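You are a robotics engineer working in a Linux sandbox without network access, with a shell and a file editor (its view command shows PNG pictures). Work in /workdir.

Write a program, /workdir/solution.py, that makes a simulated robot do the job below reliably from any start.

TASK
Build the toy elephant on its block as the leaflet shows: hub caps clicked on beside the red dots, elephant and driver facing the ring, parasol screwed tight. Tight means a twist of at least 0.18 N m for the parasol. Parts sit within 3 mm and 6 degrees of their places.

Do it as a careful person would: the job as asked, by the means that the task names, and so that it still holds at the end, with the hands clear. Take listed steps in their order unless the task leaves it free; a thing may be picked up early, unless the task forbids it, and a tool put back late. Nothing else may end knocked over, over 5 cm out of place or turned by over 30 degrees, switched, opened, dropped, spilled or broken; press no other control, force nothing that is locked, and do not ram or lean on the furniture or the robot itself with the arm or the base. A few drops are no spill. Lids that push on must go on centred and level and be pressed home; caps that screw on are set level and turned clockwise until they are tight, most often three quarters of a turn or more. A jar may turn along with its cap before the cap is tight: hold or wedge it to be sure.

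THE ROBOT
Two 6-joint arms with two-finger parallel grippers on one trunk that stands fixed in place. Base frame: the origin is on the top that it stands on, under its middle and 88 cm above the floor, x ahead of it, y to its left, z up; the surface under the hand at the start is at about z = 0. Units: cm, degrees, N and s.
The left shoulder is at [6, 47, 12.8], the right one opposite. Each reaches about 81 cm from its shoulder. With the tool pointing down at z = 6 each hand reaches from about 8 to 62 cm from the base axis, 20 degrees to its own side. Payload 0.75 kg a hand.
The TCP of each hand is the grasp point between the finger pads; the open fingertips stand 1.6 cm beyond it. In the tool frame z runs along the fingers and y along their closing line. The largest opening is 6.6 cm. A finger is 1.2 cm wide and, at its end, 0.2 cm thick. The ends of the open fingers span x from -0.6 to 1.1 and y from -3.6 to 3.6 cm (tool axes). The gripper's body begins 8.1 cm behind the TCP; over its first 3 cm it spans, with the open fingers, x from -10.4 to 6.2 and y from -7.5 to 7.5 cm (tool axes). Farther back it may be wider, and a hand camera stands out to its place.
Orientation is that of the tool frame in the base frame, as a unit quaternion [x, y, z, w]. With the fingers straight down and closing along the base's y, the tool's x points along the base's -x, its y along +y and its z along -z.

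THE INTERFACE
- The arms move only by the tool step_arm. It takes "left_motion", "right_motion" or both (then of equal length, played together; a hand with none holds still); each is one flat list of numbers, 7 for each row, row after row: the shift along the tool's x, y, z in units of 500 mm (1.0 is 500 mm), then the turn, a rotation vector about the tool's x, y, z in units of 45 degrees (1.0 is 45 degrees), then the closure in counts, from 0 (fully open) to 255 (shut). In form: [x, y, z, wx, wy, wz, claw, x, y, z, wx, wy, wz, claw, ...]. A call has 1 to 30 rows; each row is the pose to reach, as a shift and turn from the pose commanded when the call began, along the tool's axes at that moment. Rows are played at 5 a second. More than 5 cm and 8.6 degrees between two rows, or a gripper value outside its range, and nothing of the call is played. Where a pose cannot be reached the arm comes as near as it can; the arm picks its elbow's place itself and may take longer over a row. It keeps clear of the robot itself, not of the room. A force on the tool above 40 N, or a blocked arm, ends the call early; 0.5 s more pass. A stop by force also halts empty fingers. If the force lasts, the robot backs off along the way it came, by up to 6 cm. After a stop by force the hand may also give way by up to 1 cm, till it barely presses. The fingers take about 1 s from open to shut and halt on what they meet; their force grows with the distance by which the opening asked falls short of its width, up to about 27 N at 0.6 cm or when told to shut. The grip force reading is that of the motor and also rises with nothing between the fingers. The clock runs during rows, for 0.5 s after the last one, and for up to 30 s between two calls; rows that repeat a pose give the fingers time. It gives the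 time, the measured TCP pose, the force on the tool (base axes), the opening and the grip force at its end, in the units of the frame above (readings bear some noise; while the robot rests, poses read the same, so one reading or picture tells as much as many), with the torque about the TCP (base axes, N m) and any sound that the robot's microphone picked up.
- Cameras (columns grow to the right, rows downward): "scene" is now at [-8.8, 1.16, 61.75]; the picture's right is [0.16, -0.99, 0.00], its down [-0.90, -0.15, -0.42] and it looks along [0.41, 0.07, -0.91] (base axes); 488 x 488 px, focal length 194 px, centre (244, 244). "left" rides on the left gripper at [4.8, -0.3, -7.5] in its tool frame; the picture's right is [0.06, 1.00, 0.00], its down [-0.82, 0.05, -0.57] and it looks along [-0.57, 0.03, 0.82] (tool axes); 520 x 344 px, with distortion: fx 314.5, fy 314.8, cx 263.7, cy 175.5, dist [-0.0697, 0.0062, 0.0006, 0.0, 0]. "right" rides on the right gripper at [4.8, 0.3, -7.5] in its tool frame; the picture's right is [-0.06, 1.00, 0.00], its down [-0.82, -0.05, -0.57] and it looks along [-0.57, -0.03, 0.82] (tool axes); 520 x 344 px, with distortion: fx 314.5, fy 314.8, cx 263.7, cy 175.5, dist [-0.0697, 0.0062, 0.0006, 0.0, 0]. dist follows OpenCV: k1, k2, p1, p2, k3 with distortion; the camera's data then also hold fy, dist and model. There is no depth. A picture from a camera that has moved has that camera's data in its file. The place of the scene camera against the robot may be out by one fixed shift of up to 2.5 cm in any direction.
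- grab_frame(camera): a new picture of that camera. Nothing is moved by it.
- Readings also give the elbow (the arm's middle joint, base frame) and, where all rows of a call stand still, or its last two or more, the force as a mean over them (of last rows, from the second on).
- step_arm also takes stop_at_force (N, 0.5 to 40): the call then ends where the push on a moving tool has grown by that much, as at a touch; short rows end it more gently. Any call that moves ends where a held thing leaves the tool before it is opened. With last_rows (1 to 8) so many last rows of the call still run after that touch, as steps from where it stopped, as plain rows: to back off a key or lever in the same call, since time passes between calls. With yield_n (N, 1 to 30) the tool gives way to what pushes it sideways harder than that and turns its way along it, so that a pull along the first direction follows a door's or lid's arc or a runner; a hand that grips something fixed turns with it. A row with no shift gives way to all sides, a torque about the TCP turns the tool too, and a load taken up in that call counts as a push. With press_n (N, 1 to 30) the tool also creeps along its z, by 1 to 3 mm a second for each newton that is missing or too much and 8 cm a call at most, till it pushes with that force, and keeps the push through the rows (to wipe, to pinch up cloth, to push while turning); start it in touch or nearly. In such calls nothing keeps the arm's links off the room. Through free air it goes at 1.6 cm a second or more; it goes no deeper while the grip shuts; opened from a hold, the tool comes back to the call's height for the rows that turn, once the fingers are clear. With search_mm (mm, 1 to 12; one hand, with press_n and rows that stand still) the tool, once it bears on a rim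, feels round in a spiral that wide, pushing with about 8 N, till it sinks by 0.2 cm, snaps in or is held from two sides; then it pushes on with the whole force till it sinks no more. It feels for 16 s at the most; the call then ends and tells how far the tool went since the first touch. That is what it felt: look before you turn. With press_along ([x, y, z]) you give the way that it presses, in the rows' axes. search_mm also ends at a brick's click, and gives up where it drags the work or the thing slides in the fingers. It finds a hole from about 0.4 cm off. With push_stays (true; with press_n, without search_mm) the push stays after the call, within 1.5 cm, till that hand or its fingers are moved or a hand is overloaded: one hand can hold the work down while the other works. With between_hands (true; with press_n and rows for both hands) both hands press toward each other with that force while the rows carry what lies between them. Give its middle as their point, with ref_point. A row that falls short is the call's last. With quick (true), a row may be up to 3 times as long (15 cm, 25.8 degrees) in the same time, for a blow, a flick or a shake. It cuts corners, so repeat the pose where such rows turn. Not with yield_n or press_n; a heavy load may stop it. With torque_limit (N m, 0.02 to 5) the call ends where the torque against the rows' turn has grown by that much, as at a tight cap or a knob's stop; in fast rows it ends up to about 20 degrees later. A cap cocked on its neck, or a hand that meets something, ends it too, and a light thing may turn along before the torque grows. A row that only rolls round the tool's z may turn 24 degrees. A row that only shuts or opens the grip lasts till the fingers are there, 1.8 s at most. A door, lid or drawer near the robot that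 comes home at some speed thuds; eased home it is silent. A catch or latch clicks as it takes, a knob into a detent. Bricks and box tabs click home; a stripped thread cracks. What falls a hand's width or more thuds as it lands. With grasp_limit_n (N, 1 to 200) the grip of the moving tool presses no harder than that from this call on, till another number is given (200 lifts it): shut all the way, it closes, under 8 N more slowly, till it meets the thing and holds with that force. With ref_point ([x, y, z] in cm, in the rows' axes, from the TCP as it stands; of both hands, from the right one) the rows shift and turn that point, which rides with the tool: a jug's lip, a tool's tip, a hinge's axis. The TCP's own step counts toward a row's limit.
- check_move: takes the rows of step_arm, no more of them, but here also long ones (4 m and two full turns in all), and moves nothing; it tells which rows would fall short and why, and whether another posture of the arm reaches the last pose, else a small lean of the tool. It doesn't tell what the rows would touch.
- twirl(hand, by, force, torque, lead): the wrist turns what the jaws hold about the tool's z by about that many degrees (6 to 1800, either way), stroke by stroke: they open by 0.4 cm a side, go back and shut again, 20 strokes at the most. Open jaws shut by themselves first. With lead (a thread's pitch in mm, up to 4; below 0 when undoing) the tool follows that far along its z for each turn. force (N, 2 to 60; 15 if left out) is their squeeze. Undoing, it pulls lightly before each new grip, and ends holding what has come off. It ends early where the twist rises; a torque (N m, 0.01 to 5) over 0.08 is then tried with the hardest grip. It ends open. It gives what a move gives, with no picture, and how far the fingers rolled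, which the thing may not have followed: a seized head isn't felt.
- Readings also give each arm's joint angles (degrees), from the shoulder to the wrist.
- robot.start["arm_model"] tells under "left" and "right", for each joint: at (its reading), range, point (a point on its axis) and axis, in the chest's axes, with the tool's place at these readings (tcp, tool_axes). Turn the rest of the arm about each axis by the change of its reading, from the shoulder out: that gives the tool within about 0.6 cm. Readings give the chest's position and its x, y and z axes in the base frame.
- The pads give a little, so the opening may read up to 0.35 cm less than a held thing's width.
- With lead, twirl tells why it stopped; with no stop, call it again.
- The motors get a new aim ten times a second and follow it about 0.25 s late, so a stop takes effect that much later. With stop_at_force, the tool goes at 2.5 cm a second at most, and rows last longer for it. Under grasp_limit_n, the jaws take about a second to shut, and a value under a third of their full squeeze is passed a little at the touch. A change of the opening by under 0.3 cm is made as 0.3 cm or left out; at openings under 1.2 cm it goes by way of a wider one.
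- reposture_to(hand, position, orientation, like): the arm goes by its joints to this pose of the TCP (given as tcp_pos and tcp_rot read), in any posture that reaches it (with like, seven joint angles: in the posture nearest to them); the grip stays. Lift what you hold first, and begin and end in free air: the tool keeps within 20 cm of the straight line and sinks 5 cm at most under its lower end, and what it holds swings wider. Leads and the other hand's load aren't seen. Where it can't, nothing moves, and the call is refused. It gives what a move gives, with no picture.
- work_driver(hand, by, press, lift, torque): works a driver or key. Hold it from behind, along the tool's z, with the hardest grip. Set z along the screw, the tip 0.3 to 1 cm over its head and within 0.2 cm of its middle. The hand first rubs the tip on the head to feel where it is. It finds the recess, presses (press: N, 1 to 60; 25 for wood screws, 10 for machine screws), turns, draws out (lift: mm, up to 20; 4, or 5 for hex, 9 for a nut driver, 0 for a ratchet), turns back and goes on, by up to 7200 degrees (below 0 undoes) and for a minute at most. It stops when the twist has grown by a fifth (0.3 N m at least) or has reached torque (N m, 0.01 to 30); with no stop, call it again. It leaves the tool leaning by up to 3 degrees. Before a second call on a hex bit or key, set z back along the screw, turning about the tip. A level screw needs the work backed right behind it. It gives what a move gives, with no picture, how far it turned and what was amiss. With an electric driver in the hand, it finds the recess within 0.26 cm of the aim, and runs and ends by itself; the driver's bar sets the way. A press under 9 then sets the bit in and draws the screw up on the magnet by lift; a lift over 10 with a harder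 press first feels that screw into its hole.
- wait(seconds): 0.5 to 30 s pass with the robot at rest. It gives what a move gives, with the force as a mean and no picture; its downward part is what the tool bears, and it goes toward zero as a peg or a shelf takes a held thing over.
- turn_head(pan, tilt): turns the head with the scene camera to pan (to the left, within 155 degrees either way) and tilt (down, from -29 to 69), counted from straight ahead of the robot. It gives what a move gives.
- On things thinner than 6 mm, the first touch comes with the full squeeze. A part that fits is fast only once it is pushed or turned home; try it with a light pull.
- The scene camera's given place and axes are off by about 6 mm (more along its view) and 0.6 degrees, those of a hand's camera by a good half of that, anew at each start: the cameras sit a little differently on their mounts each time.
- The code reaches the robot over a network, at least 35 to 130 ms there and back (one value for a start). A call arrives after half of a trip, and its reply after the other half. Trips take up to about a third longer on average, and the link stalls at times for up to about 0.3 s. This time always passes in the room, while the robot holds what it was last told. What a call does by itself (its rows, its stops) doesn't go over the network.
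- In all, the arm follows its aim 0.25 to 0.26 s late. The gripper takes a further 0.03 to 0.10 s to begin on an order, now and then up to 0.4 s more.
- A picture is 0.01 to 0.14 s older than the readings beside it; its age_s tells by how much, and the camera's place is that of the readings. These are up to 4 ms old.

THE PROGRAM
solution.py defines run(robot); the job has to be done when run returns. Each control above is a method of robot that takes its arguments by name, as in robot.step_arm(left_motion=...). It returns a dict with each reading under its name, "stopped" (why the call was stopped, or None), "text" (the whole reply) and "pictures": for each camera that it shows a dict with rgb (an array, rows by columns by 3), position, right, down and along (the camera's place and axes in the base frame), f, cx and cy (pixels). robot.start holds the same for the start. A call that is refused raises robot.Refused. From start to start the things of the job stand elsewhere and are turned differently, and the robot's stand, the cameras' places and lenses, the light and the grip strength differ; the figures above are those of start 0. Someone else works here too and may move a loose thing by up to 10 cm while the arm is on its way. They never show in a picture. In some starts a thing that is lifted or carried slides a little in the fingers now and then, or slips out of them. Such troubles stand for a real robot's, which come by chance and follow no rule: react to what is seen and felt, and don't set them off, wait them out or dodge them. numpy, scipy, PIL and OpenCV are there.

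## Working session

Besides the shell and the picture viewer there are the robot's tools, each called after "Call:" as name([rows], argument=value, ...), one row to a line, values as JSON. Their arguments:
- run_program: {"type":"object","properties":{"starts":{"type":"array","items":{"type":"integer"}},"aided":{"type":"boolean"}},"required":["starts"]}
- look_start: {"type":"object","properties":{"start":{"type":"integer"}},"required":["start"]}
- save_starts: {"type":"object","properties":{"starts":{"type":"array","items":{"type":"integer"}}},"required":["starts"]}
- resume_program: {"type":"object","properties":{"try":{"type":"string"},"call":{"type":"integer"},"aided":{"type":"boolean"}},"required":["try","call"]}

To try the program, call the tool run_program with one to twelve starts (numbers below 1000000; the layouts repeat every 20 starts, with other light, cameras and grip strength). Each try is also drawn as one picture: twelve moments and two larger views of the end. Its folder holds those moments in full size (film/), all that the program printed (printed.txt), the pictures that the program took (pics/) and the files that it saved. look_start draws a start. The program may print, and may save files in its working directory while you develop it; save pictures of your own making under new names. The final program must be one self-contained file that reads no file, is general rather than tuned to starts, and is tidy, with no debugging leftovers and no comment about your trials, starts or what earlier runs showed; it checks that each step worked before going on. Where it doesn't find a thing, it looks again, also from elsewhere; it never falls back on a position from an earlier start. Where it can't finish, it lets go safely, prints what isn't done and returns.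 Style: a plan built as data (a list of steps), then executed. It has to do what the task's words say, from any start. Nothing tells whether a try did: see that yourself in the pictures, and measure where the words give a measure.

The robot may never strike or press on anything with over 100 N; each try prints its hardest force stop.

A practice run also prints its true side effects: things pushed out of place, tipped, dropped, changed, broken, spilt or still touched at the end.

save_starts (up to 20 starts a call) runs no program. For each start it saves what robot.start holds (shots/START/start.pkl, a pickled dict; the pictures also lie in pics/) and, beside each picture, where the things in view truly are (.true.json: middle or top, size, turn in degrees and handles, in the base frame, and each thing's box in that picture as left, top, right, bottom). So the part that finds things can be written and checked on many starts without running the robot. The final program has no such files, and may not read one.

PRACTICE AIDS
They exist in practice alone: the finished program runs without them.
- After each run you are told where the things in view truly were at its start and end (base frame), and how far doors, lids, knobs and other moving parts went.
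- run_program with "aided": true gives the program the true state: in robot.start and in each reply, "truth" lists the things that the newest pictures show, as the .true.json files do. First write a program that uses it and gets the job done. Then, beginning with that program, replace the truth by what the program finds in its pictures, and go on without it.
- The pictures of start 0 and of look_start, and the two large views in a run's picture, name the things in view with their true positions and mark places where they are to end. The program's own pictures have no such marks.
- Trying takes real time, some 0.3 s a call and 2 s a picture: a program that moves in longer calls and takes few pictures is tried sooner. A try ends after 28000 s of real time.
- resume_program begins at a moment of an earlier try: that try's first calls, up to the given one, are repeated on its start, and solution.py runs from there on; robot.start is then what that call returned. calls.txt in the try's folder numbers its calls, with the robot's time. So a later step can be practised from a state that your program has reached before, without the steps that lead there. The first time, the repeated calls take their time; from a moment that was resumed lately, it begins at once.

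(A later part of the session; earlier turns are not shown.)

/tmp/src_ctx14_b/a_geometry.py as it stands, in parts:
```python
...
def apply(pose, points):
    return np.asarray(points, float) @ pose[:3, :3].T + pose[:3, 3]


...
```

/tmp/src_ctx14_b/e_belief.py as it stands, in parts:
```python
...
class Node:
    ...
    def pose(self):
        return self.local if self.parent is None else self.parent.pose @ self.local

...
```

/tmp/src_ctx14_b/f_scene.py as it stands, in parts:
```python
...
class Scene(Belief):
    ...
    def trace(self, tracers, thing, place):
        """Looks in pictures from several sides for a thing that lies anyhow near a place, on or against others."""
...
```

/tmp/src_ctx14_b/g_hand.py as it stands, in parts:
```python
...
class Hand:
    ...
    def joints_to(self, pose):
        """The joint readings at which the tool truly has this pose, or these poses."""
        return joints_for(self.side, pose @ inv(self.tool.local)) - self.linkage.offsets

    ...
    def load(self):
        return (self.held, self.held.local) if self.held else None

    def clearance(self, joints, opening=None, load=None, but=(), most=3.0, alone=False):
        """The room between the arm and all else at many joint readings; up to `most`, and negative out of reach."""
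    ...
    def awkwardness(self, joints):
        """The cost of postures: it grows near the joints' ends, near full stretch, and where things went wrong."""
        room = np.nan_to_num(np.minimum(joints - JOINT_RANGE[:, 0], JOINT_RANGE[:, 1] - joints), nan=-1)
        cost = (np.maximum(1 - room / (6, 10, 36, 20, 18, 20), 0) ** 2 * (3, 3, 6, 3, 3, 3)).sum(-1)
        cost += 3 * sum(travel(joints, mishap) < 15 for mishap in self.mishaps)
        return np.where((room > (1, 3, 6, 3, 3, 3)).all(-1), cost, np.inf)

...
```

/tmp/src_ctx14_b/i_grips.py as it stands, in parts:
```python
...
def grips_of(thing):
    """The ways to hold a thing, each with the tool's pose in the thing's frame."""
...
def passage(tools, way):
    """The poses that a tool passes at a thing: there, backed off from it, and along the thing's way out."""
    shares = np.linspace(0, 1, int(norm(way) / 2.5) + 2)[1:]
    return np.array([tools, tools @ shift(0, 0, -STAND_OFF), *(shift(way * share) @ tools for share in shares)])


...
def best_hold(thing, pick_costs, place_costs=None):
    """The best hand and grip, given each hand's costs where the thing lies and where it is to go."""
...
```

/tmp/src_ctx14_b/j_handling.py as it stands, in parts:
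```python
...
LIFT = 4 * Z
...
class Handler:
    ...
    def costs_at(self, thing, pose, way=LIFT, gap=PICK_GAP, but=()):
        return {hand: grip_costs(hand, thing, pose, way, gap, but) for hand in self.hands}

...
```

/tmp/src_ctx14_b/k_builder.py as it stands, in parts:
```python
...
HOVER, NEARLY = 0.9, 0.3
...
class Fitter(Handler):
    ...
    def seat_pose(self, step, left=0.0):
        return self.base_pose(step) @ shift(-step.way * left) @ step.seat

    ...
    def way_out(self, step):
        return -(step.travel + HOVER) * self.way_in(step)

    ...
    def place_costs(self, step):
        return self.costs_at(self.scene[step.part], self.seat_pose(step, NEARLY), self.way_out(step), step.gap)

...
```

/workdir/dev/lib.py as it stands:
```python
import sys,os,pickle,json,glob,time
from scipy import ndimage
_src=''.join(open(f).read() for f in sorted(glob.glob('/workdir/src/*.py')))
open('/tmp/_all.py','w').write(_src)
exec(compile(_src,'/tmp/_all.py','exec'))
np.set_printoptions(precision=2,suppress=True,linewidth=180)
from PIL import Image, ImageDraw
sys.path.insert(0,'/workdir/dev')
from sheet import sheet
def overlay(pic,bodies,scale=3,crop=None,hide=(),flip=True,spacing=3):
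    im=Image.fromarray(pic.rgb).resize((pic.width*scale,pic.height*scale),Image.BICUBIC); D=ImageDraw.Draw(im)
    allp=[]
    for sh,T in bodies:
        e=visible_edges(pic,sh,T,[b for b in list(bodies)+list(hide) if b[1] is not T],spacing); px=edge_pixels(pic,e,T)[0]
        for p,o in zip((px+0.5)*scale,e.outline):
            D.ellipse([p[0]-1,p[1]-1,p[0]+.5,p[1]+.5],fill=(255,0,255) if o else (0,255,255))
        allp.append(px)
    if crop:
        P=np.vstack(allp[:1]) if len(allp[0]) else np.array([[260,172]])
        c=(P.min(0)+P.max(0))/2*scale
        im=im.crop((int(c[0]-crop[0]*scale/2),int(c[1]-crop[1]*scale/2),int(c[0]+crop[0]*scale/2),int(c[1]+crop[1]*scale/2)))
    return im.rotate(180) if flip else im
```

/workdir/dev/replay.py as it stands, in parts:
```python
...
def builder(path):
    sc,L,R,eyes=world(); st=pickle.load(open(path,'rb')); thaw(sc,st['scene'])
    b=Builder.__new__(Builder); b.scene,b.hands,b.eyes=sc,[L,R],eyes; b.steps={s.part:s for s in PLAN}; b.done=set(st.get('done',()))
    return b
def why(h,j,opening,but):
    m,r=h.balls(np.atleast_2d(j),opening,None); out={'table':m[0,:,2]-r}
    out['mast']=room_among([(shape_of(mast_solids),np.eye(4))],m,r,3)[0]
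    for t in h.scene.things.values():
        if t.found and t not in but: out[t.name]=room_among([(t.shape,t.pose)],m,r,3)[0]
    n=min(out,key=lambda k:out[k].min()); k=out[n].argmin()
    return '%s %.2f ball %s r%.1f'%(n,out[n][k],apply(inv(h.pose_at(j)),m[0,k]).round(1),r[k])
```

Call:
run_program(starts=[130,131,132,133,134,135,136,137,138,139])

```text
start 130: the program ran to its end; ended at 790 s after 373 calls; force stops 0; side effects: none; picture: runs/056_start130/film.png
truly, at the start (base frame, cm): wheeled axle middle [26.8, 19.3, 3.0], turned 95.0 degrees; spoked wheel middle [21.1, -12.5, 3.0], turned 6.0 degrees; wheeled axle middle [33.6, 19.8, 3.0], turned 95.0 degrees; spoked wheel middle [27.9, -11.7, 3.0], turned 6.0 degrees; brass elephant middle [43.3, 15.1, 5.0], turned 178.0 degrees; red saddle middle [35.4, 38.2, 1.7], turned 44.0 degrees; round seat middle [13.8, 19.1, 1.0], turned 59.0 degrees; elephant driver middle [50.4, -3.4, 2.0], turned 87.0 degrees; parasol middle [40.1, -12.1, 2.4], turned 148.0 degrees; toy cart middle [36.8, -2.0, 4.7], turned -90.0 degrees; axle rest middle [30.2, 19.7, 1.6], turned -85.0 degrees; wheel rack middle [24.9, -15.1, 1.2], turned -84.0 degrees; parasol block middle [46.6, -27.0, 1.0], turned -90.0 degrees; toy elephant leaflet middle [64.7, -0.5, 13.3], turned -90.0 degrees
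truly, at the end (base frame, cm): wheeled axle middle [33.2, -2.5, 4.3], turned 0.0 degrees; spoked wheel middle [41.9, -5.8, 4.2], turned 180.0 degrees; wheeled axle middle [42.0, -2.5, 4.3], turned 180.0 degrees; spoked wheel middle [33.1, -5.8, 4.2], turned 0.0 degrees; brass elephant middle [36.4, -2.0, 10.7], turned -91.0 degrees; red saddle middle [35.4, 38.2, 1.7], turned 44.0 degrees; round seat middle [13.8, 19.1, 1.0], turned 59.0 degrees; elephant driver middle [50.4, -3.4, 2.0], turned 87.0 degrees; red hub cap middle [33.1, -7.1, 4.3], turned 0.0 degrees; parasol middle [8.7, -12.7, 2.4], turned -61.0 degrees; toy cart middle [36.7, -2.1, 4.7], turned -90.0 degrees; wheel rack middle [24.9, -15.1, 1.2], turned -83.0 degrees; toy elephant leaflet middle [64.7, -0.5, 13.3], turned -90.0 degrees; axle rest middle [30.2, 19.7, 1.6], turned -85.0 degrees; parasol block middle [46.6, -27.0, 1.0], turned -90.0 degrees
Setback: the right hand cannot reach there.
Setback: the right hand cannot reach there.
Setback: the right hand cannot reach there.
Setback: the right hand cannot reach there.
Setback: the right hand cannot reach there.
Setback: the right hand cannot reach there.
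Setback: the right hand cannot reach there.
undone ['elephant', 'saddle', 'seat', 'driver', 'parasol'] calls 373

start 131: the program ran to its end; ended at 1309 s after 663 calls; force stops 0; side effects: none; picture: runs/056_start131/film.png
truly, at the start (base frame, cm): wheeled axle middle [13.3, 13.0, 3.0], turned 114.0 degrees; spoked wheel middle [9.7, -15.3, 3.0], turned 27.0 degrees; wheeled axle middle [19.5, 15.8, 3.0], turned 114.0 degrees; spoked wheel middle [15.8, -12.2, 3.0], turned 27.0 degrees; brass elephant middle [29.5, 13.9, 5.0], turned -2.0 degrees; red saddle middle [15.5, 33.6, 1.7], turned -12.0 degrees; round seat middle [41.7, 22.1, 1.0], turned -170.0 degrees; elephant driver middle [32.8, -16.3, 2.0], turned 78.0 degrees; red hub cap middle [12.6, -20.8, 3.0], turned 27.0 degrees; red hub cap middle [18.7, -17.7, 3.0], turned 27.0 degrees; parasol middle [21.7, -37.9, 2.4], turned -23.0 degrees; toy elephant leaflet middle [47.8, -6.2, 13.3], turned -88.0 degrees; toy cart middle [21.8, -2.0, 4.7], turned -90.0 degrees; parasol block middle [31.6, -27.0, 1.0], turned -90.0 degrees; axle rest middle [16.3, 14.6, 1.6], turned -66.0 degrees; wheel rack middle [14.2, -16.4, 1.2], turned -63.0 degrees
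truly, at the end (base frame, cm): wheeled axle middle [18.2, -2.2, 4.3], turned 176.0 degrees; spoked wheel middle [26.8, -5.9, 4.2], turned 176.0 degrees; wheeled axle middle [27.0, -2.6, 4.3], turned 176.0 degrees; spoked wheel middle [18.0, -5.5, 4.2], turned 173.0 degrees; brass elephant middle [20.5, -1.8, 10.0], turned -95.0 degrees; red saddle middle [23.0, -1.9, 12.0], turned 82.0 degrees; round seat middle [23.0, -2.0, 14.7], turned -171.0 degrees; elephant driver middle [17.6, -1.5, 16.1], turned -93.0 degrees; red hub cap middle [26.7, -7.2, 4.3], turned 176.0 degrees; red hub cap middle [17.9, -6.8, 4.3], turned 176.0 degrees; parasol middle [23.0, -2.0, 17.9], turned -157.0 degrees; parasol block middle [31.6, -27.0, 1.0], turned -90.0 degrees; wheel rack middle [14.2, -16.4, 1.2], turned -63.0 degrees
undone [] calls 663

start 132: the program ran to its end; ended at 590 s after 196 calls; force stops 0; side effects: none; picture: runs/056_start132/film.png
truly, at the start (base frame, cm): wheeled axle middle [18.1, 4.7, 3.0], turned 100.0 degrees; spoked wheel middle [20.3, -19.2, 3.0], turned 8.0 degrees; wheeled axle middle [24.8, 5.9, 3.0], turned 100.0 degrees; spoked wheel middle [27.0, -18.2, 3.0], turned 8.0 degrees; brass elephant middle [38.2, 14.7, 5.0], turned 0.0 degrees; red saddle middle [29.8, 27.5, 1.7], turned -1.0 degrees; round seat middle [38.0, 33.8, 1.0], turned 3.0 degrees; elephant driver middle [34.7, -14.1, 2.0], turned -12.0 degrees; red hub cap middle [21.2, -25.3, 3.0], turned 8.0 degrees; red hub cap middle [27.9, -24.4, 3.0], turned 8.0 degrees; parasol middle [30.9, -37.8, 4.4], turned -88.0 degrees; toy cart middle [31.8, -7.0, 4.7], turned -90.0 degrees; wheel rack middle [24.2, -21.6, 1.2], turned -82.0 degrees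; axle rest middle [21.4, 5.5, 1.6], turned -80.0 degrees; toy elephant leaflet middle [53.7, 0.9, 13.3], turned -90.0 degrees; parasol block middle [30.9, -37.8, 1.0], turned -88.0 degrees
truly, at the end (base frame, cm): wheeled axle middle [28.2, -7.5, 4.3], turned 0.0 degrees; spoked wheel middle [20.3, -19.2, 3.0], turned 8.0 degrees; wheeled axle middle [37.0, -7.3, 4.3], turned -91.0 degrees; spoked wheel middle [28.2, -10.8, 4.2], turned 1.0 degrees; brass elephant middle [12.1, -8.8, 5.0], turned -61.0 degrees; red saddle middle [29.8, 27.5, 1.7], turned -1.0 degrees; round seat middle [38.0, 33.8, 1.0], turned 3.0 degrees; elephant driver middle [38.1, -12.5, 0.8], turned -127.0 degrees; red hub cap middle [21.2, -25.3, 3.0], turned 8.0 degrees; red hub cap middle [27.9, -24.4, 3.0], turned 8.0 degrees; parasol middle [30.9, -37.8, 4.4], turned -88.0 degrees; parasol block middle [30.9, -37.8, 1.0], turned -88.0 degrees; wheel rack middle [24.2, -21.6, 1.2], turned -82.0 degrees
Setback: the driver has left the fingers.
Setback: the driver cannot be moved out of the way.
Setback: the driver cannot be moved out of the way.
Setback: the driver cannot be moved out of the way.
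Setback: the driver cannot be moved out of the way.
Setback: the driver cannot be moved out of the way.
Setback: the driver cannot be moved out of the way.
undone ['rear wheel', 'front cap', 'rear cap', 'elephant', 'saddle', 'seat', 'driver', 'parasol'] calls 196

start 133: the program ran to its end; ended at 1693 s after 788 calls; force stops 0; side effects: none; picture: runs/056_start133/film.png
truly, at the start (base frame, cm): wheeled axle middle [9.9, 15.3, 3.0], turned 94.0 degrees; spoked wheel middle [9.0, -17.3, 3.0], turned 11.0 degrees; wheeled axle middle [16.7, 15.8, 3.0], turned 94.0 degrees; spoked wheel middle [15.7, -16.1, 3.0], turned 11.0 degrees; brass elephant middle [33.9, 15.8, 5.0], turned -11.0 degrees; red saddle middle [32.3, 37.0, 1.7], turned 110.0 degrees; round seat middle [16.7, 29.1, 1.0], turned -115.0 degrees; elephant driver middle [38.2, 2.0, 2.0], turned 83.0 degrees; red hub cap middle [10.2, -23.4, 3.0], turned 11.0 degrees; red hub cap middle [16.9, -22.2, 3.0], turned 11.0 degrees; parasol middle [35.3, -17.8, 2.4], turned 33.0 degrees; toy cart middle [26.8, -2.0, 4.7], turned -90.0 degrees; toy elephant leaflet middle [53.8, -5.4, 13.3], turned -88.0 degrees; wheel rack middle [13.0, -19.6, 1.2], turned -79.0 degrees; axle rest middle [13.3, 15.7, 1.6], turned -86.0 degrees; parasol block middle [36.6, -27.0, 1.0], turned -90.0 degrees
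truly, at the end (base frame, cm): wheeled axle middle [23.1, -2.4, 4.3], turned -2.0 degrees; spoked wheel middle [31.8, -5.9, 4.2], turned 178.0 degrees; wheeled axle middle [31.9, -2.5, 4.3], turned -2.0 degrees; spoked wheel middle [23.0, -5.8, 4.2], turned -2.0 degrees; brass elephant middle [25.4, -2.0, 10.0], turned -93.0 degrees; red saddle middle [27.9, -2.1, 12.0], turned -91.0 degrees; round seat middle [28.0, -2.1, 14.7], turned -38.0 degrees; elephant driver middle [22.6, -1.8, 16.1], turned -91.0 degrees; red hub cap middle [31.8, -7.2, 4.3], turned 178.0 degrees; parasol middle [27.9, -2.1, 17.9], turned -122.0 degrees; parasol block middle [36.6, -27.0, 1.0], turned -90.0 degrees; wheel rack middle [12.9, -19.7, 1.2], turned -79.0 degrees
Setback: the seat is not where it was.
undone [] calls 788

start 134: the program ran to its end; ended at 1389 s after 688 calls; force stops 0; side effects: none; picture: runs/056_start134/film.png
truly, at the start (base frame, cm): wheeled axle middle [28.2, 19.7, 3.0], turned 87.0 degrees; spoked wheel middle [17.0, -10.9, 3.0], turned -1.0 degrees; wheeled axle middle [35.0, 19.3, 3.0], turned 87.0 degrees; spoked wheel middle [23.8, -11.0, 3.0], turned -1.0 degrees; brass elephant middle [46.8, 11.4, 5.0], turned -4.0 degrees; red saddle middle [40.5, 34.8, 1.7], turned 113.0 degrees; round seat middle [26.4, 2.5, 1.0], turned -142.0 degrees; elephant driver middle [47.7, -16.9, 2.0], turned -95.0 degrees; parasol middle [39.2, -39.4, 2.4], turned 167.0 degrees; toy cart middle [36.8, -2.0, 4.7], turned -90.0 degrees; axle rest middle [31.6, 19.7, 1.6], turned -93.0 degrees; wheel rack middle [20.5, -13.9, 1.2], turned -91.0 degrees; parasol block middle [46.6, -27.0, 1.0], turned -90.0 degrees; toy elephant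 leaflet middle [63.8, -3.6, 13.3], turned -90.0 degrees
truly, at the end (base frame, cm): wheeled axle middle [33.2, -2.2, 4.3], turned -4.0 degrees; wheeled axle middle [42.0, -2.6, 4.3], turned 176.0 degrees; spoked wheel middle [33.0, -5.5, 4.2], turned -7.0 degrees; brass elephant middle [35.5, -1.8, 10.0], turned -95.0 degrees; red saddle middle [38.1, -2.1, 12.0], turned -93.0 degrees; round seat middle [38.1, -2.0, 14.7], turned -127.0 degrees; elephant driver middle [32.8, -1.5, 16.1], turned -94.0 degrees; parasol middle [38.0, -2.0, 17.9], turned 155.0 degrees; parasol block middle [46.6, -27.0, 1.0], turned -90.0 degrees; axle rest middle [31.6, 19.7, 1.6], turned -93.0 degrees; wheel rack middle [20.5, -14.0, 1.2], turned -91.0 degrees
Setback: the elephant is not where it was.
undone [] calls 688

start 135: the program ran to its end; ended at 1531 s after 763 calls; force stops 0; side effects: none; picture: runs/056_start135/film.png
truly, at the start (base frame, cm): wheeled axle middle [22.2, 19.7, 3.0], turned 63.0 degrees; spoked wheel middle [30.6, -13.2, 3.0], turned -20.0 degrees; wheeled axle middle [28.2, 16.6, 3.0], turned 63.0 degrees; spoked wheel middle [37.0, -15.5, 3.0], turned -20.0 degrees; brass elephant middle [46.9, 16.7, 5.0], turned -174.0 degrees; red saddle middle [18.6, 33.6, 1.7], turned -144.0 degrees; round seat middle [33.5, 35.2, 1.0], turned -125.0 degrees; elephant driver middle [46.6, -9.2, 2.0], turned 9.0 degrees; red hub cap middle [28.5, -19.0, 3.0], turned -20.0 degrees; red hub cap middle [34.9, -21.4, 3.0], turned -20.0 degrees; parasol middle [41.9, -39.7, 2.4], turned -70.0 degrees; axle rest middle [25.3, 18.3, 1.6], turned -117.0 degrees; toy cart middle [36.8, -2.0, 4.7], turned -90.0 degrees; wheel rack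 middle [32.9, -17.2, 1.2], turned -110.0 degrees; parasol block middle [46.6, -27.0, 1.0], turned -90.0 degrees; toy elephant leaflet middle [63.2, -2.0, 13.3], turned -89.0 degrees
truly, at the end (base frame, cm): wheeled axle middle [33.3, -2.5, 4.3], turned -1.0 degrees; spoked wheel middle [42.0, -5.9, 4.2], turned 179.0 degrees; wheeled axle middle [42.1, -2.5, 4.3], turned 178.0 degrees; spoked wheel middle [33.2, -5.8, 4.2], turned -1.0 degrees; brass elephant middle [35.6, -2.0, 10.0], turned -93.0 degrees; red saddle middle [38.0, -2.2, 12.0], turned 90.0 degrees; round seat middle [38.0, -2.2, 14.7], turned 72.0 degrees; elephant driver middle [32.8, -1.9, 16.1], turned -94.0 degrees; red hub cap middle [42.0, -7.2, 4.3], turned 179.0 degrees; parasol middle [38.1, -2.1, 17.9], turned 164.0 degrees; axle rest middle [24.4, 20.2, 1.6], turned -116.0 degrees; parasol block middle [46.6, -27.0, 1.0], turned -90.0 degrees; wheel rack middle [32.8, -17.3, 1.2], turned -110.0 degrees
Setback: the front axle has left the fingers.
Setback: the front axle is not where it was.
Setback: the rear axle has left the fingers.
undone [] calls 763

start 136: the program ran to its end; ended at 1474 s after 727 calls; force stops 0; side effects: none; picture: runs/056_start136/film.png
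truly, at the start (base frame, cm): wheeled axle middle [22.3, 17.3, 3.0], turned 84.0 degrees; spoked wheel middle [16.8, -10.1, 3.0], turned -26.0 degrees; wheeled axle middle [29.0, 16.6, 3.0], turned 84.0 degrees; spoked wheel middle [22.9, -13.2, 3.0], turned -26.0 degrees; brass elephant middle [44.0, 15.1, 5.0], turned -175.0 degrees; red saddle middle [32.0, 37.7, 1.7], turned 41.0 degrees; round seat middle [34.9, 29.1, 1.0], turned 0.0 degrees; elephant driver middle [33.3, -16.4, 2.0], turned -84.0 degrees; red hub cap middle [14.1, -15.7, 3.0], turned -26.0 degrees; parasol middle [37.7, -33.3, 2.4], turned 178.0 degrees; toy cart middle [36.8, -2.0, 4.7], turned -90.0 degrees; axle rest middle [25.7, 17.1, 1.6], turned -96.0 degrees; wheel rack middle [18.6, -14.4, 1.2], turned -116.0 degrees; toy elephant leaflet middle [59.7, -0.8, 13.3], turned -87.0 degrees; parasol block middle [46.6, -27.0, 1.0], turned -90.0 degrees
truly, at the end (base frame, cm): wheeled axle middle [33.2, -2.2, 4.3], turned -4.0 degrees; wheeled axle middle [42.0, -2.6, 4.3], turned 173.0 degrees; spoked wheel middle [33.0, -5.5, 4.2], turned -5.0 degrees; brass elephant middle [35.5, -1.8, 10.0], turned -95.0 degrees; red saddle middle [38.1, -2.1, 12.0], turned -93.0 degrees; round seat middle [38.1, -2.1, 14.7], turned -117.0 degrees; elephant driver middle [32.7, -1.6, 16.1], turned -95.0 degrees; parasol middle [38.0, -2.0, 17.9], turned 138.0 degrees; parasol block middle [46.6, -27.0, 1.0], turned -90.0 degrees; axle rest middle [25.6, 17.1, 1.6], turned -96.0 degrees; wheel rack middle [18.6, -14.4, 1.2], turned -116.0 degrees
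undone [] calls 727

start 137: the program ran to its end; ended at 1487 s after 698 calls; force stops 0; side effects: none; picture: runs/056_start137/film.png
truly, at the start (base frame, cm): wheeled axle middle [14.4, 10.5, 3.0], turned 112.0 degrees; spoked wheel middle [13.1, -16.3, 3.0], turned -10.0 degrees; wheeled axle middle [20.7, 13.0, 3.0], turned 112.0 degrees; spoked wheel middle [19.8, -17.5, 3.0], turned -10.0 degrees; brass elephant middle [30.9, 16.0, 5.0], turned 2.0 degrees; red saddle middle [1.5, 13.4, 1.7], turned -95.0 degrees; round seat middle [37.7, 24.6, 1.0], turned 0.0 degrees; elephant driver middle [32.2, -21.2, 2.0], turned -162.0 degrees; parasol middle [37.0, -40.5, 2.4], turned -145.0 degrees; toy cart middle [21.8, -7.0, 4.7], turned -90.0 degrees; toy elephant leaflet middle [49.6, -7.8, 13.3], turned -90.0 degrees; parasol block middle [31.6, -32.0, 1.0], turned -90.0 degrees; axle rest middle [17.5, 11.9, 1.6], turned -68.0 degrees; wheel rack middle [16.0, -19.9, 1.2], turned -100.0 degrees
truly, at the end (base frame, cm): wheeled axle middle [18.2, -7.2, 4.3], turned 173.0 degrees; spoked wheel middle [26.8, -11.0, 4.2], turned 177.0 degrees; wheeled axle middle [27.0, -7.6, 4.3], turned 174.0 degrees; spoked wheel middle [18.0, -10.6, 4.2], turned 176.0 degrees; brass elephant middle [20.5, -6.8, 10.0], turned -95.0 degrees; red saddle middle [22.9, -7.1, 12.0], turned -92.0 degrees; round seat middle [23.0, -7.1, 14.7], turned -114.0 degrees; elephant driver middle [17.7, -6.5, 16.1], turned -97.0 degrees; red hub cap middle [26.7, -12.2, 4.3], turned 177.0 degrees; parasol middle [23.0, -7.0, 17.9], turned -88.0 degrees; parasol block middle [31.6, -32.0, 1.0], turned -90.0 degrees; wheel rack middle [14.5, -19.7,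 1.2], turned -101.0 degrees
Setback: the rear wheel has left the fingers.
undone [] calls 698

start 138: the program ran to its end; ended at 1326 s after 663 calls; force stops 0; side effects: none; picture: runs/056_start138/film.png
truly, at the start (base frame, cm): wheeled axle middle [11.2, 25.3, 3.0], turned 53.0 degrees; spoked wheel middle [16.2, -5.2, 3.0], turned 5.0 degrees; wheeled axle middle [16.6, 21.2, 3.0], turned 53.0 degrees; spoked wheel middle [23.0, -4.6, 3.0], turned 5.0 degrees; brass elephant middle [35.9, 20.1, 5.0], turned -15.0 degrees; red saddle middle [26.1, 41.4, 1.7], turned 72.0 degrees; round seat middle [48.5, 31.8, 1.0], turned 115.0 degrees; elephant driver middle [39.5, -10.4, 2.0], turned 93.0 degrees; parasol middle [23.6, -33.5, 2.4], turned 62.0 degrees; axle rest middle [14.0, 23.4, 1.6], turned -127.0 degrees; parasol block middle [36.6, -22.0, 1.0], turned -90.0 degrees; toy cart middle [26.8, 3.0, 4.7], turned -90.0 degrees
truly, at the end (base frame, cm): wheeled axle middle [23.2, 2.8, 4.3], turned -3.0 degrees; spoked wheel middle [31.8, -1.0, 4.2], turned 177.0 degrees; wheeled axle middle [32.0, 2.4, 4.3], turned 174.0 degrees; spoked wheel middle [23.0, -0.6, 4.2], turned -4.0 degrees; brass elephant middle [25.5, 3.1, 10.0], turned -95.0 degrees; red saddle middle [27.9, 2.9, 12.0], turned -93.0 degrees; round seat middle [28.0, 2.9, 14.7], turned 110.0 degrees; elephant driver middle [22.7, 3.3, 16.1], turned -93.0 degrees; red hub cap middle [31.7, -2.2, 4.3], turned -3.0 degrees; parasol middle [28.0, 2.9, 17.9], turned -135.0 degrees; parasol block middle [36.6, -22.0, 1.0], turned -90.0 degrees; axle rest middle [14.3, 23.1, 1.6], turned -127.0 degrees
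Setback: the rear wheel has left the fingers.
undone [] calls 663

start 139: the program ran to its end; ended at 1375 s after 640 calls; force stops 0; side effects: none; picture: runs/056_start139/film.png
truly, at the start (base frame, cm): wheeled axle middle [7.1, 15.3, 3.0], turned 96.0 degrees; spoked wheel middle [7.4, -12.7, 3.0], turned 17.0 degrees; wheeled axle middle [13.9, 16.0, 3.0], turned 96.0 degrees; spoked wheel middle [13.9, -10.8, 3.0], turned 17.0 degrees; brass elephant middle [35.8, 17.3, 5.0], turned 24.0 degrees; red saddle middle [35.1, 35.3, 1.7], turned -180.0 degrees; round seat middle [17.0, 29.3, 1.0], turned 15.0 degrees; elephant driver middle [39.3, -1.8, 2.0], turned 47.0 degrees; parasol middle [19.8, -33.7, 2.4], turned 158.0 degrees; toy cart middle [26.8, -2.0, 4.7], turned -90.0 degrees; toy elephant leaflet middle [54.8, -3.4, 13.3], turned -89.0 degrees; wheel rack middle [11.6, -14.6, 1.2], turned -73.0 degrees; parasol block middle [36.6, -27.0, 1.0], turned -90.0 degrees; axle rest middle [10.5, 15.8, 1.6], turned -84.0 degrees
truly, at the end (base frame, cm): wheeled axle middle [23.2, -2.2, 4.3], turned -4.0 degrees; spoked wheel middle [23.0, -5.6, 4.2], turned -4.0 degrees; brass elephant middle [25.5, -1.8, 10.0], turned -95.0 degrees; red saddle middle [28.0, -2.0, 12.0], turned 87.0 degrees; round seat middle [28.1, -2.0, 14.7], turned 154.0 degrees; elephant driver middle [22.7, -1.6, 16.1], turned -96.0 degrees; parasol middle [28.0, -2.0, 17.9], turned -150.0 degrees; parasol block middle [36.6, -27.0, 1.0], turned -90.0 degrees
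undone [] calls 640
```

```bash
cd /workdir; grep -n "STEP elephant" runs/056_start130/log.txt | head -2; awk '/STEP elephant/{f=1} f' runs/056_start130/log.txt | grep -v headfit | cut -c1-190 | head -90
```

```text
472:[338 710] STEP elephant
[338 710] STEP elephant
[338 710] PICK elephant right cost 0.8 lean -20 z [-0.34 -0.   -0.94]
[339 717] move right rows/pace 1.0 err [-0.17  0.06 -0.26] at [17.55  3.13 10.14] F [ 1.2  5.2 -0.5] op 6.59
[340 717] look right elephant:0.61/546 rack:0.58/106 rest:0.38/19? cpu 0.2
[341 720] move right rows/pace 0.3 err [ 0.01 -0.01  0.08] at [17.15  3.06  8.79] F [-0.4  0.9 -1.8] op 6.59
[342 720] look right elephant:0.59/554 rack:0.54/63 rest:0.00/10? cpu 0.2
[343 722] grip right 6.60 -> 6.59 0.1
[344 724] move right rows/pace 0.2 err [-0.07  0.06 -0.13] at [16.32  3.12  6.52] F [ 0.2  1.8 -3.2] op 6.59
[345 724] look right elephant:0.58/457 rack:0.69/24? cpu 0.2
[346 726] move right rows/pace 0.2 err [-0.07 -0.08 -0.03] at [16.33  2.99  6.61] F [ -4.2 -10.7  -4.5] op 6.59
[347 729] grip right 0.00 -> 4.93 22.0
[348 732] move right rows/pace 0.25 err [ 0.1  -0.07 -0.83] at [16.42  2.92  9.79] F [ 5.6 16.1 -1.8] op 4.93
[349 732] look right elephant:0.54/506 rack:0.47/102 rest:0.49/54 cpu 1.9
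[351 745] move right rows/pace 0.75 err [ 0.11  0.03 -0.34] at [37.55 -1.52 14.44] F [ 1.4  2.7 -4.3] op 4.93
[352 745] look right elephant:0.58/519 cart:0.00/0? rack:0.68/119 block:0.00/0? front_axle:0.00/0? rear_axle:0.00/8? rest:0.60/140 front_wheel:0.00/10? rear_wheel:0.70/14? front_cap:0.00/7? 
[352 745]     tip left 2.61 aside [ 1.19  0.   -0.  ] rot [ -0.08 -10.56   0.4 ]
[353 750] move right rows/pace 0.3 err [-0.12 -0.02 -0.07] at [37.53 -1.53 13.2 ] F [-11.  -13.7  -9.8] op 4.93
[354 750] look right elephant:0.60/520 rack:0.55/153 cart:0.00/4? front_axle:0.00/0? block:0.81/14? rest:0.66/99 front_wheel:0.00/0? parasol:0.65/77 front_cap:0.00/0? seat:0.00/0? cpu 0.3
[354 750]     tip left 1.30 aside [-0.05 -0.14 -0.  ] rot [-0.32 -0.01  0.02]
[355 753] move right rows/pace 0.15 err [-0.02  0.08  0.39] at [37.62 -1.42 13.16] F [-6.2 -8.5 -5.9] op 4.93
[356 755] move right rows/pace 0.15 err [-0.14  0.03 -0.52] at [37.5  -1.48 12.24] F [ 0.2  2.2 -5.1] op 4.93
[357 757] move right rows/pace 0.15 err [-0.1   0.01 -0.3 ] at [37.54 -1.49 12.46] F [-4.3 -6.6 -7. ] op 4.93
[358 759] move right rows/pace 0.15 err [ 0.03  0.06 -0.15] at [37.67 -1.43 12.61] F [12.5 18.7  6.2] op 4.93
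[359 759] look right elephant:0.59/516 cart:0.00/5? rack:0.56/124 front_axle:0.00/0? block:0.80/30 rest:0.64/94 front_wheel:0.00/8? parasol:0.57/53 front_cap:0.00/0? seat:0.00/0? rear_axle:0
[359 759]     tip left 0.71 aside [ 0.19 -0.02 -0.  ] rot [-0.05 -0.55 -0.05]
[360 762] move right rows/pace 0.15 err [-0.04 -0.05 -0.09] at [37.61 -1.55 12.68] F [-2.  -2.3 -5. ] op 4.93
[361 764] move right rows/pace 0.15 err [-0.04  0.06 -0.25] at [37.61 -1.44 12.52] F [-3.3 -3.  -8.3] op 4.93
[362 766] move right rows/pace 0.15 err [0.02 0.08 0.25] at [37.67 -1.42 13.03] F [ 1.1  2.1 -1.1] op 4.93
[363 768] move right rows/pace 0.15 err [-0.03  0.01  0.26] at [37.62 -1.48 13.04] F [-5.3 -5.5 -8.6] op 4.93
[364 768] look right elephant:0.57/526 rack:0.56/135 cart:0.00/1? front_axle:0.00/0? block:0.82/16? rest:0.63/105 front_wheel:0.00/7? parasol:0.62/71 front_cap:0.00/0? seat:0.00/0? rear_axle
[364 768]     tip left 1.15 aside [ 1.02 -0.05 -0.  ] rot [ 0.41 -9.81 -0.08]
[365 774] move right rows/pace 0.12 err [ 0.43 -0.08  0.91] at [38.31 -1.57 12.89] F [ 0.7 -1.   6.5] op 4.93
[366 774] look right elephant:0.58/529 rack:0.63/224 cart:0.00/3? front_axle:0.00/0? block:0.80/18? rest:0.67/117 front_wheel:0.00/0? parasol:0.67/83 front_cap:0.00/6? seat:0.00/0? cpu 0.4
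[366 774]     tip left 0.78 aside [ 0.59 -0.1  -0.  ] rot [ 0.71 -1.02 -0.62]
[367 780] move left rows/pace 1.0 err [0.   0.19 0.35] at [31.01  9.92 10.84] F [-1.3  4.  -1.5] op 6.56
[367 780] TROUBLE the right hand cannot reach there
[367 780] STATE 7
[367 780] TROUBLE the right hand cannot reach there
[367 780] STATE 8
[367 780] TROUBLE the right hand cannot reach there
[367 780] STATE 9
[367 780] TROUBLE the right hand cannot reach there
[367 780] STATE 10
[367 780] TROUBLE the right hand cannot reach there
[367 780] STATE 11
[367 780] TROUBLE the right hand cannot reach there
[367 780] STATE 12
[367 780] TROUBLE the right hand cannot reach there
[367 780] STATE 13
[367 780] TROUBLE the right hand cannot reach there
[368 785] move left rows/pace 1.0 err [-0.01 -0.1  -0.05] at [27.15 47.46 30.06] F [2.2 0.4 0.1] op 6.56
[369 786] REPLY step_arm stopped in row 1 (right hand): the force on the tool changed by as much as was asked; the commanded pose now lies on the row's line, as far along as the tool got {'s
[371 788] move right rows/pace 0.15 err [0.05 0.01 5.99] at [38.32 -1.69 12.98] F [-7.2 -8.6 -7.6] op 4.93
[373 790] grip right 6.60 -> 6.59 0.1
[373 790] TROUBLE the right hand cannot reach there
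[373 790] END ['elephant', 'saddle', 'seat', 'driver', 'parasol'] cpu 118
```

```bash
cd /workdir; grep -n "STEP\|TROUBLE\|HUNT\|CONFIRM\|search\|REPLY\|PICK\|PUT\|STATE" runs/056_start132/log.txt | cut -c1-170 | sed -n '22,70p'
```

```text
108:[78 149] PICK rear axle left cost 1.5 lean -110 z [-0.1  -0.37 -0.93]
142:[104 193] STATE 2
152:[107 200] STEP front wheel
153:[107 200] PICK front wheel right cost 1.1 lean 70 z [-0.04  0.29 -0.96]
204:[148 274] STATE 3
215:[152 287] STEP rear wheel
216:[152 287] PICK driver right cost 1.4 lean -10 z [ 0.04  0.17 -0.99]
228:[164 331] REPLY step_arm stopped in row 10 (right hand): the held thing left the tool; the commanded pose is now the measured one {'stopped in row 10 (right hand)': '
230:[166 332] TROUBLE the driver has left the fingers
231:[166 332] STATE 4
239:[168 337] search scene driver True [ 37.95 -12.05   1.08] up [-0.71  0.71  0.01] share 0.68
243:[171 346] CONFIRM rack True
246:[173 349] CONFIRM driver True
247:[173 349] STEP rear wheel
248:[173 349] TROUBLE the driver cannot be moved out of the way
249:[173 349] STATE 5
260:[177 391] CONFIRM rack True
261:[177 391] STEP rear wheel
262:[177 391] TROUBLE the driver cannot be moved out of the way
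263:[177 391] STATE 6
274:[182 435] CONFIRM rack True
275:[182 435] STEP rear wheel
276:[182 435] TROUBLE the driver cannot be moved out of the way
277:[182 435] STATE 7
288:[187 478] CONFIRM rack True
289:[187 478] STEP rear wheel
290:[187 478] TROUBLE the driver cannot be moved out of the way
291:[187 478] STATE 8
302:[191 517] CONFIRM rack True
303:[191 517] STEP rear wheel
304:[191 517] TROUBLE the driver cannot be moved out of the way
305:[191 517] STATE 9
316:[195 556] CONFIRM rack True
317:[195 556] STEP rear wheel
318:[195 556] TROUBLE the driver cannot be moved out of the way
319:[195 556] STATE 10
```

```bash
cd /workdir; cat src/c_kinematics.py; python3 - <<'EOF'
import pickle,numpy as np
np.set_printoptions(precision=1,suppress=True,linewidth=200)
f=open('/workdir/runs/056_start130/trace.pkl','rb')
while True:
    try: d=pickle.load(f)
    except EOFError: break
    if d['call']>=346: print(d['call'],d['side'],d['done'],d['n'],'aim',d['last'],'q',d['q'])
EOF
```

```text
# ---------------------------------------------------------------- the arms' geometry
# Joint angles are counted about the z, y, y, z, y and z axes of the links.

SIDES = ("left", "right")
SHOULDER = {"left": np.array([6, 47, 12.8]), "right": np.array([6, -47, 12.8])}
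JOINT_AXES = (2, 1, 1, 2, 1, 2)
LINKS = np.array([(0, 0, 0), (5.955, 0, 30), (0, 0, 30), (0, 0, 0), (0, 0, 0), (0, 0, 19.98)])
JOINT_RANGE = np.array([(-76.5, 76.5), (-45, 70), (12, 158), (-170, 170), (8, 126), (-175, 175)])


def link_poses(side, joints):
    """The poses at the six joints and at the tool, for one or many sets of joint angles."""
    joints = np.radians(joints)
    pose, poses = shift(SHOULDER[side]), []
    for k, axis in enumerate(JOINT_AXES):
        spin = np.tile(np.eye(4), joints.shape[:-1] + (1, 1))
        a, b = (axis + 1) % 3, (axis + 2) % 3
        spin[..., a, a] = spin[..., b, b] = np.cos(joints[..., k])
        spin[..., b, a] = np.sin(joints[..., k])
        spin[..., a, b] = -spin[..., b, a]
        poses.append(pose @ spin)
        pose = poses[-1] @ shift(LINKS[k])
    return poses + [pose]


def tool_pose(side, joints):
    return link_poses(side, joints)[-1]


def joints_for(side, pose):
    """The elbow-up joint angles for one or many tool poses; NaN beyond the arm's reach."""
    x, y, z = np.moveaxis(pose[..., :3, 3] - pose[..., :3, 2] * LINKS[5, 2] - SHOULDER[side], -1, 0)
    upper, lower, crook = norm(LINKS[1]), LINKS[2, 2], np.arctan2(LINKS[1, 0], LINKS[1, 2])
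    cosine = (x * x + y * y + z * z - upper ** 2 - lower ** 2) / (2 * upper * lower)
    bend = np.arccos(np.where(abs(cosine) < 1.03, np.clip(cosine, -1, 1), np.nan))
    lean = np.arctan2(np.hypot(x, y), z) - np.arctan2(lower * np.sin(bend), upper + lower * cosine) - crook
    arm = np.degrees(np.stack([np.arctan2(y, x), lean, bend + crook, 0 * x, 0 * x, 0 * x], -1))
    wrist = np.swapaxes(tool_pose(side, arm), -1, -2)[..., :3, :3] @ pose[..., :3, :3]
    arm[..., 3] = np.degrees(np.arctan2(wrist[..., 1, 2], wrist[..., 0, 2]))
    arm[..., 4] = np.degrees(np.arccos(np.clip(wrist[..., 2, 2], -1, 1)))
    arm[..., 5] = np.degrees(np.arctan2(wrist[..., 2, 1], -wrist[..., 2, 0]))
    return arm


def joint_room(joints):
    """How far the joints are from the nearest end of their ranges."""
    return np.nan_to_num(np.minimum(joints - JOINT_RANGE[:, 0], JOINT_RANGE[:, 1] - joints).min(-1), nan=-99)


def jacobian(side, joints):
    """The tool's shift and turn, along its own axes, for a degree of each joint."""
    *links, tool = link_poses(side, joints)
    axes = np.array([link[:3, axis] for link, axis in zip(links, JOINT_AXES)])
    arms = tool[:3, 3] - np.array([link[:3, 3] for link in links])
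    return np.hstack([np.radians(np.cross(axes, arms)) @ tool[:3, :3], axes @ tool[:3, :3]]).T


def adjoint(pose):
    """Carries a small shift and turn from a pose's own axes to those that the pose is given in."""
    matrix = np.zeros((6, 6))
    matrix[:3, :3] = matrix[3:, 3:] = pose[:3, :3]
    matrix[:3, 3:] = np.radians(np.cross(pose[:3, 3], pose[:3, :3].T).T)
    return matrix


346 right True 7 aim [71.  38.2 62.4 16.5 87.  69.4] q [71.  39.5 63.3 16.5 86.7 69.4]
347 right True 3 aim [71.  38.2 62.4 16.5 87.  69.4] q [71.  39.5 63.3 16.6 86.8 69.3]
348 right True 11 aim [71.1 36.5 57.8 16.3 93.  71.5] q [71.  38.8 58.3 16.1 93.1 71.2]
351 right True 49 aim [  58.3   35.3   50.3  -11.    87.9 -120. ] q [  58.2   37.2   50.8  -11.    87.7 -120.4]
353 right True 12 aim [  54.8   42.1   39.8   -1.8   97.2 -123.5] q [  54.8   43.7   40.8   -1.8   97.  -123.6]
355 right True 8 aim [  54.7   42.1   40.6   -1.5   96.3 -123.7] q [  54.7   43.5   41.2   -1.5   96.1 -123.7]
356 right True 7 aim [  54.7   42.3   40.7   -1.5   96.3 -123.7] q [  54.7   44.1   41.8   -1.2   95.9 -123.7]
357 right True 8 aim [  54.7   42.2   40.7   -1.5   96.3 -123.7] q [  54.7   44.    41.5   -1.4   96.1 -123.7]
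358 right True 7 aim [  54.7   42.1   40.6   -1.5   96.3 -123.7] q [  54.7   44.    41.2   -1.7   96.1 -123.8]
360 right True 7 aim [  54.5   42.6   39.7   -1.1   97.  -123.8] q [  54.5   44.6   40.2   -1.    97.2 -123.9]
361 right True 7 aim [  54.5   42.5   39.7   -1.2   96.9 -123.8] q [  54.6   44.5   40.7   -1.2   96.6 -123.8]
362 right True 7 aim [  54.5   42.5   39.6   -1.2   97.  -123.8] q [  54.5   44.6   39.5   -1.1   97.5 -123.9]
363 right True 7 aim [  54.5   42.4   39.8   -1.2   96.9 -123.8] q [  54.5   43.9   40.8   -1.1   96.5 -123.9]
365 right True 18 aim [  51.5   55.1   20.     7.2  111.4 -124. ] q [  51.3   54.9   20.5    6.7  110.8 -124.1]
367 left True 21 aim [-56.2   3.  114.7  -6.   27.    4.2] q [-56.    3.6 115.   -5.5  27.6   4. ]
368 left True 21 aim [ -0.1 -25.6  99.7  -0.2 104.9  -0. ] q [ -0.3 -25.2 100.2   0.  104.7  -0.3]
371 right False 17 aim [  51.2   47.9   39.     6.3   96.1 -126.4] q [  51.2   54.1   21.8    6.8  110.  -124.2]
372 right True 3 aim [  51.2   52.3   21.1    6.7  110.1 -124. ] q [  51.1   55.4   18.3    6.6  111.5 -124.1]
373 right True 3 aim [  51.2   52.3   21.1    6.7  110.1 -124. ] q [  51.1   54.4   20.4    6.5  110.5 -124.2]
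```

```bash
cd /workdir; grep -n "^ *36[0-9]\|^ *35[0-9]" runs/056_start130/calls.txt | cut -c1-200 | head -20; python3 dev/show.py 056_start130 352,359,364,366 elephant 1
```

```text
350:350 740.6 s step_arm
351:351 745.0 s step_arm
352:352 745.2 s grab_frame
353:353 750.0 s step_arm
354:354 750.1 s grab_frame
355:355 752.7 s step_arm
356:356 754.7 s step_arm
357:357 757.0 s step_arm
358:358 759.0 s step_arm
359:359 759.1 s grab_frame
360:360 761.5 s step_arm
361:361 763.8 s step_arm
362:362 765.8 s step_arm
363:363 767.9 s step_arm
364:364 768.0 s grab_frame
365:365 774.3 s step_arm
366:366 774.5 s grab_frame
367:367 779.9 s step_arm
368:368 784.8 s step_arm
369:369 785.8 s step_arm
```

View /tmp/a.png

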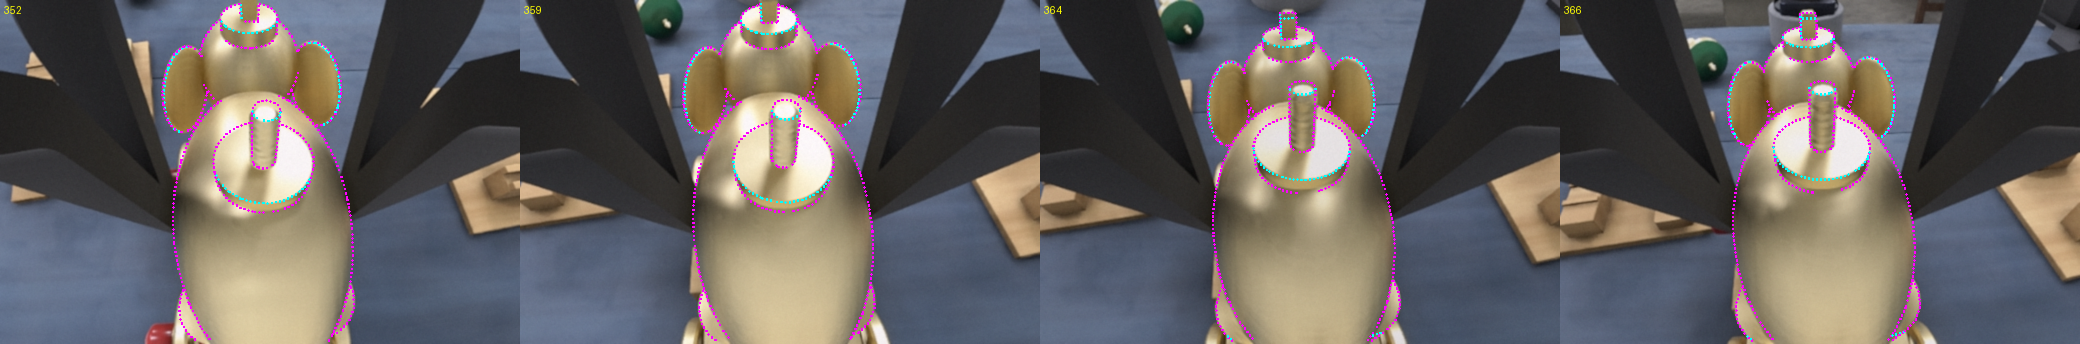

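```bash
cd /workdir; cat > /tmp/q1.py <<'EOF'
exec(open('/workdir/dev/replay.py').read())
b=builder('/workdir/runs/056_start132/states/6.pkl'); sc=b.scene; th=sc['driver']
print(th.middle, th.pose[:3,:3], sc['rear axle'].pose[:3,3], apply(sc['rear axle'].pose,(0,0,8.87)))
pc=b.costs_at(th,th.pose); print('pick',best_hold(th,pc).cost)
pl=b.place_costs(b.steps['driver']); print('place',best_hold(th,pl).cost)
for way in (LIFT,0.3*Z): print(way,best_hold(th,b.costs_at(th,th.pose,way)).cost, best_hold(th,b.costs_at(th,th.pose,way,0.4)).cost)
for h in b.hands:
    rows=[]
    for g in grips_of(th):
        T=th.pose@g.pose; j=h.joints_to(passage(T,LIFT))
        if np.isfinite(h.awkwardness(j).max()):
            r=h.clearance(j,g.width+0.8,but=[th],alone=True); rows.append((r.min(),r,g,j))
    for r,rr,g,j in sorted(rows,key=lambda t:-t[0])[:5]: print(h.side,rr,g.middle,g.width,(th.pose@g.pose)[:3,2],why(h,j[rr.argmin()],g.width+0.8,[th]))
st=b.steps['rear wheel']; w=sc['rear wheel']
print('wheel plain',best_hold(w,b.place_costs(st)).cost,'free',best_hold(w,b.costs_at(w,b.seat_pose(st,NEARLY),b.way_out(st),0,[th])).cost)
EOF
python3 /tmp/q1.py; python3 dev/show.py 056_start132 171,173 none 1
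```

```text
[ 38.2  -12.22   0.97] [[-0.46 -0.46  0.76]
 [ 0.53  0.54  0.65]
 [-0.71  0.71 -0.01]] [37.09 -3.03  4.22] [ 37.07 -11.9    4.39]
pick inf
place 0.0
[0. 0. 4.] inf inf
[0.  0.  0.3] inf inf
left [-1.43 -0.63 -1.28 -0.81] [0.   0.   3.55] 1.4 [-0.14 -0.83 -0.54] rear axle -1.43 ball [-0.   0.  -8.8] r2.9
left [-1.34 -1.12 -1.64 -0.91] [0.   0.   3.55] 1.4 [-0.29 -0.85 -0.45] leaflet -1.64 ball [ 5.2  0.  -8.4] r1.9
left [-1.7  -0.13 -0.3  -0.05] [0.   0.   3.55] 1.4 [ 0.19 -0.49 -0.85] rear axle -1.70 ball [ 0.   5.6 -8.8] r2.9
left [-1.73 -0.89 -0.78 -0.08] [0.   0.   3.55] 1.4 [-0.24 -0.71 -0.66] rear axle -1.73 ball [ 0.  -2.8 -8.8] r2.9
left [-1.55 -1.74 -1.71 -1.04] [0.   0.   3.55] 1.4 [-0.37 -0.75 -0.55] leaflet -1.74 ball [  0.   0. -21.] r4.8
right [-0.04  0.04 -0.02  0.03] [0.   0.   3.55] 1.4 [-0.   -0.01 -1.  ] cart -0.04 ball [ 1.6  3.  -2.3] r0.1
right [-0.37  1.82  0.    0.88] [0.   0.   0.75] 1.75 [-0.33  0.64 -0.7 ] table -0.52 ball [-0.2  1.4  1.6] r0.0
right [-0.41  2.26  0.04  0.94] [0.   0.   0.75] 1.75 [-0.18  0.72 -0.67] table -0.56 ball [-0.1  1.4  1.6] r0.0
right [-0.53  0.22  0.05  0.82] [0.   0.   0.75] 1.75 [-0.46  0.53 -0.71] leaflet -0.53 ball [ 0.   5.6 -8.8] r2.9
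right [-0.56 -0.01 -0.06 -0.  ] [0.   0.   3.55] 1.4 [ 0.16 -0.2  -0.97] cart -0.56 ball [ 1.5 -2.8 -5.6] r1.5
wheel plain 0.5607855219559771 free 0.5607855219559771
```

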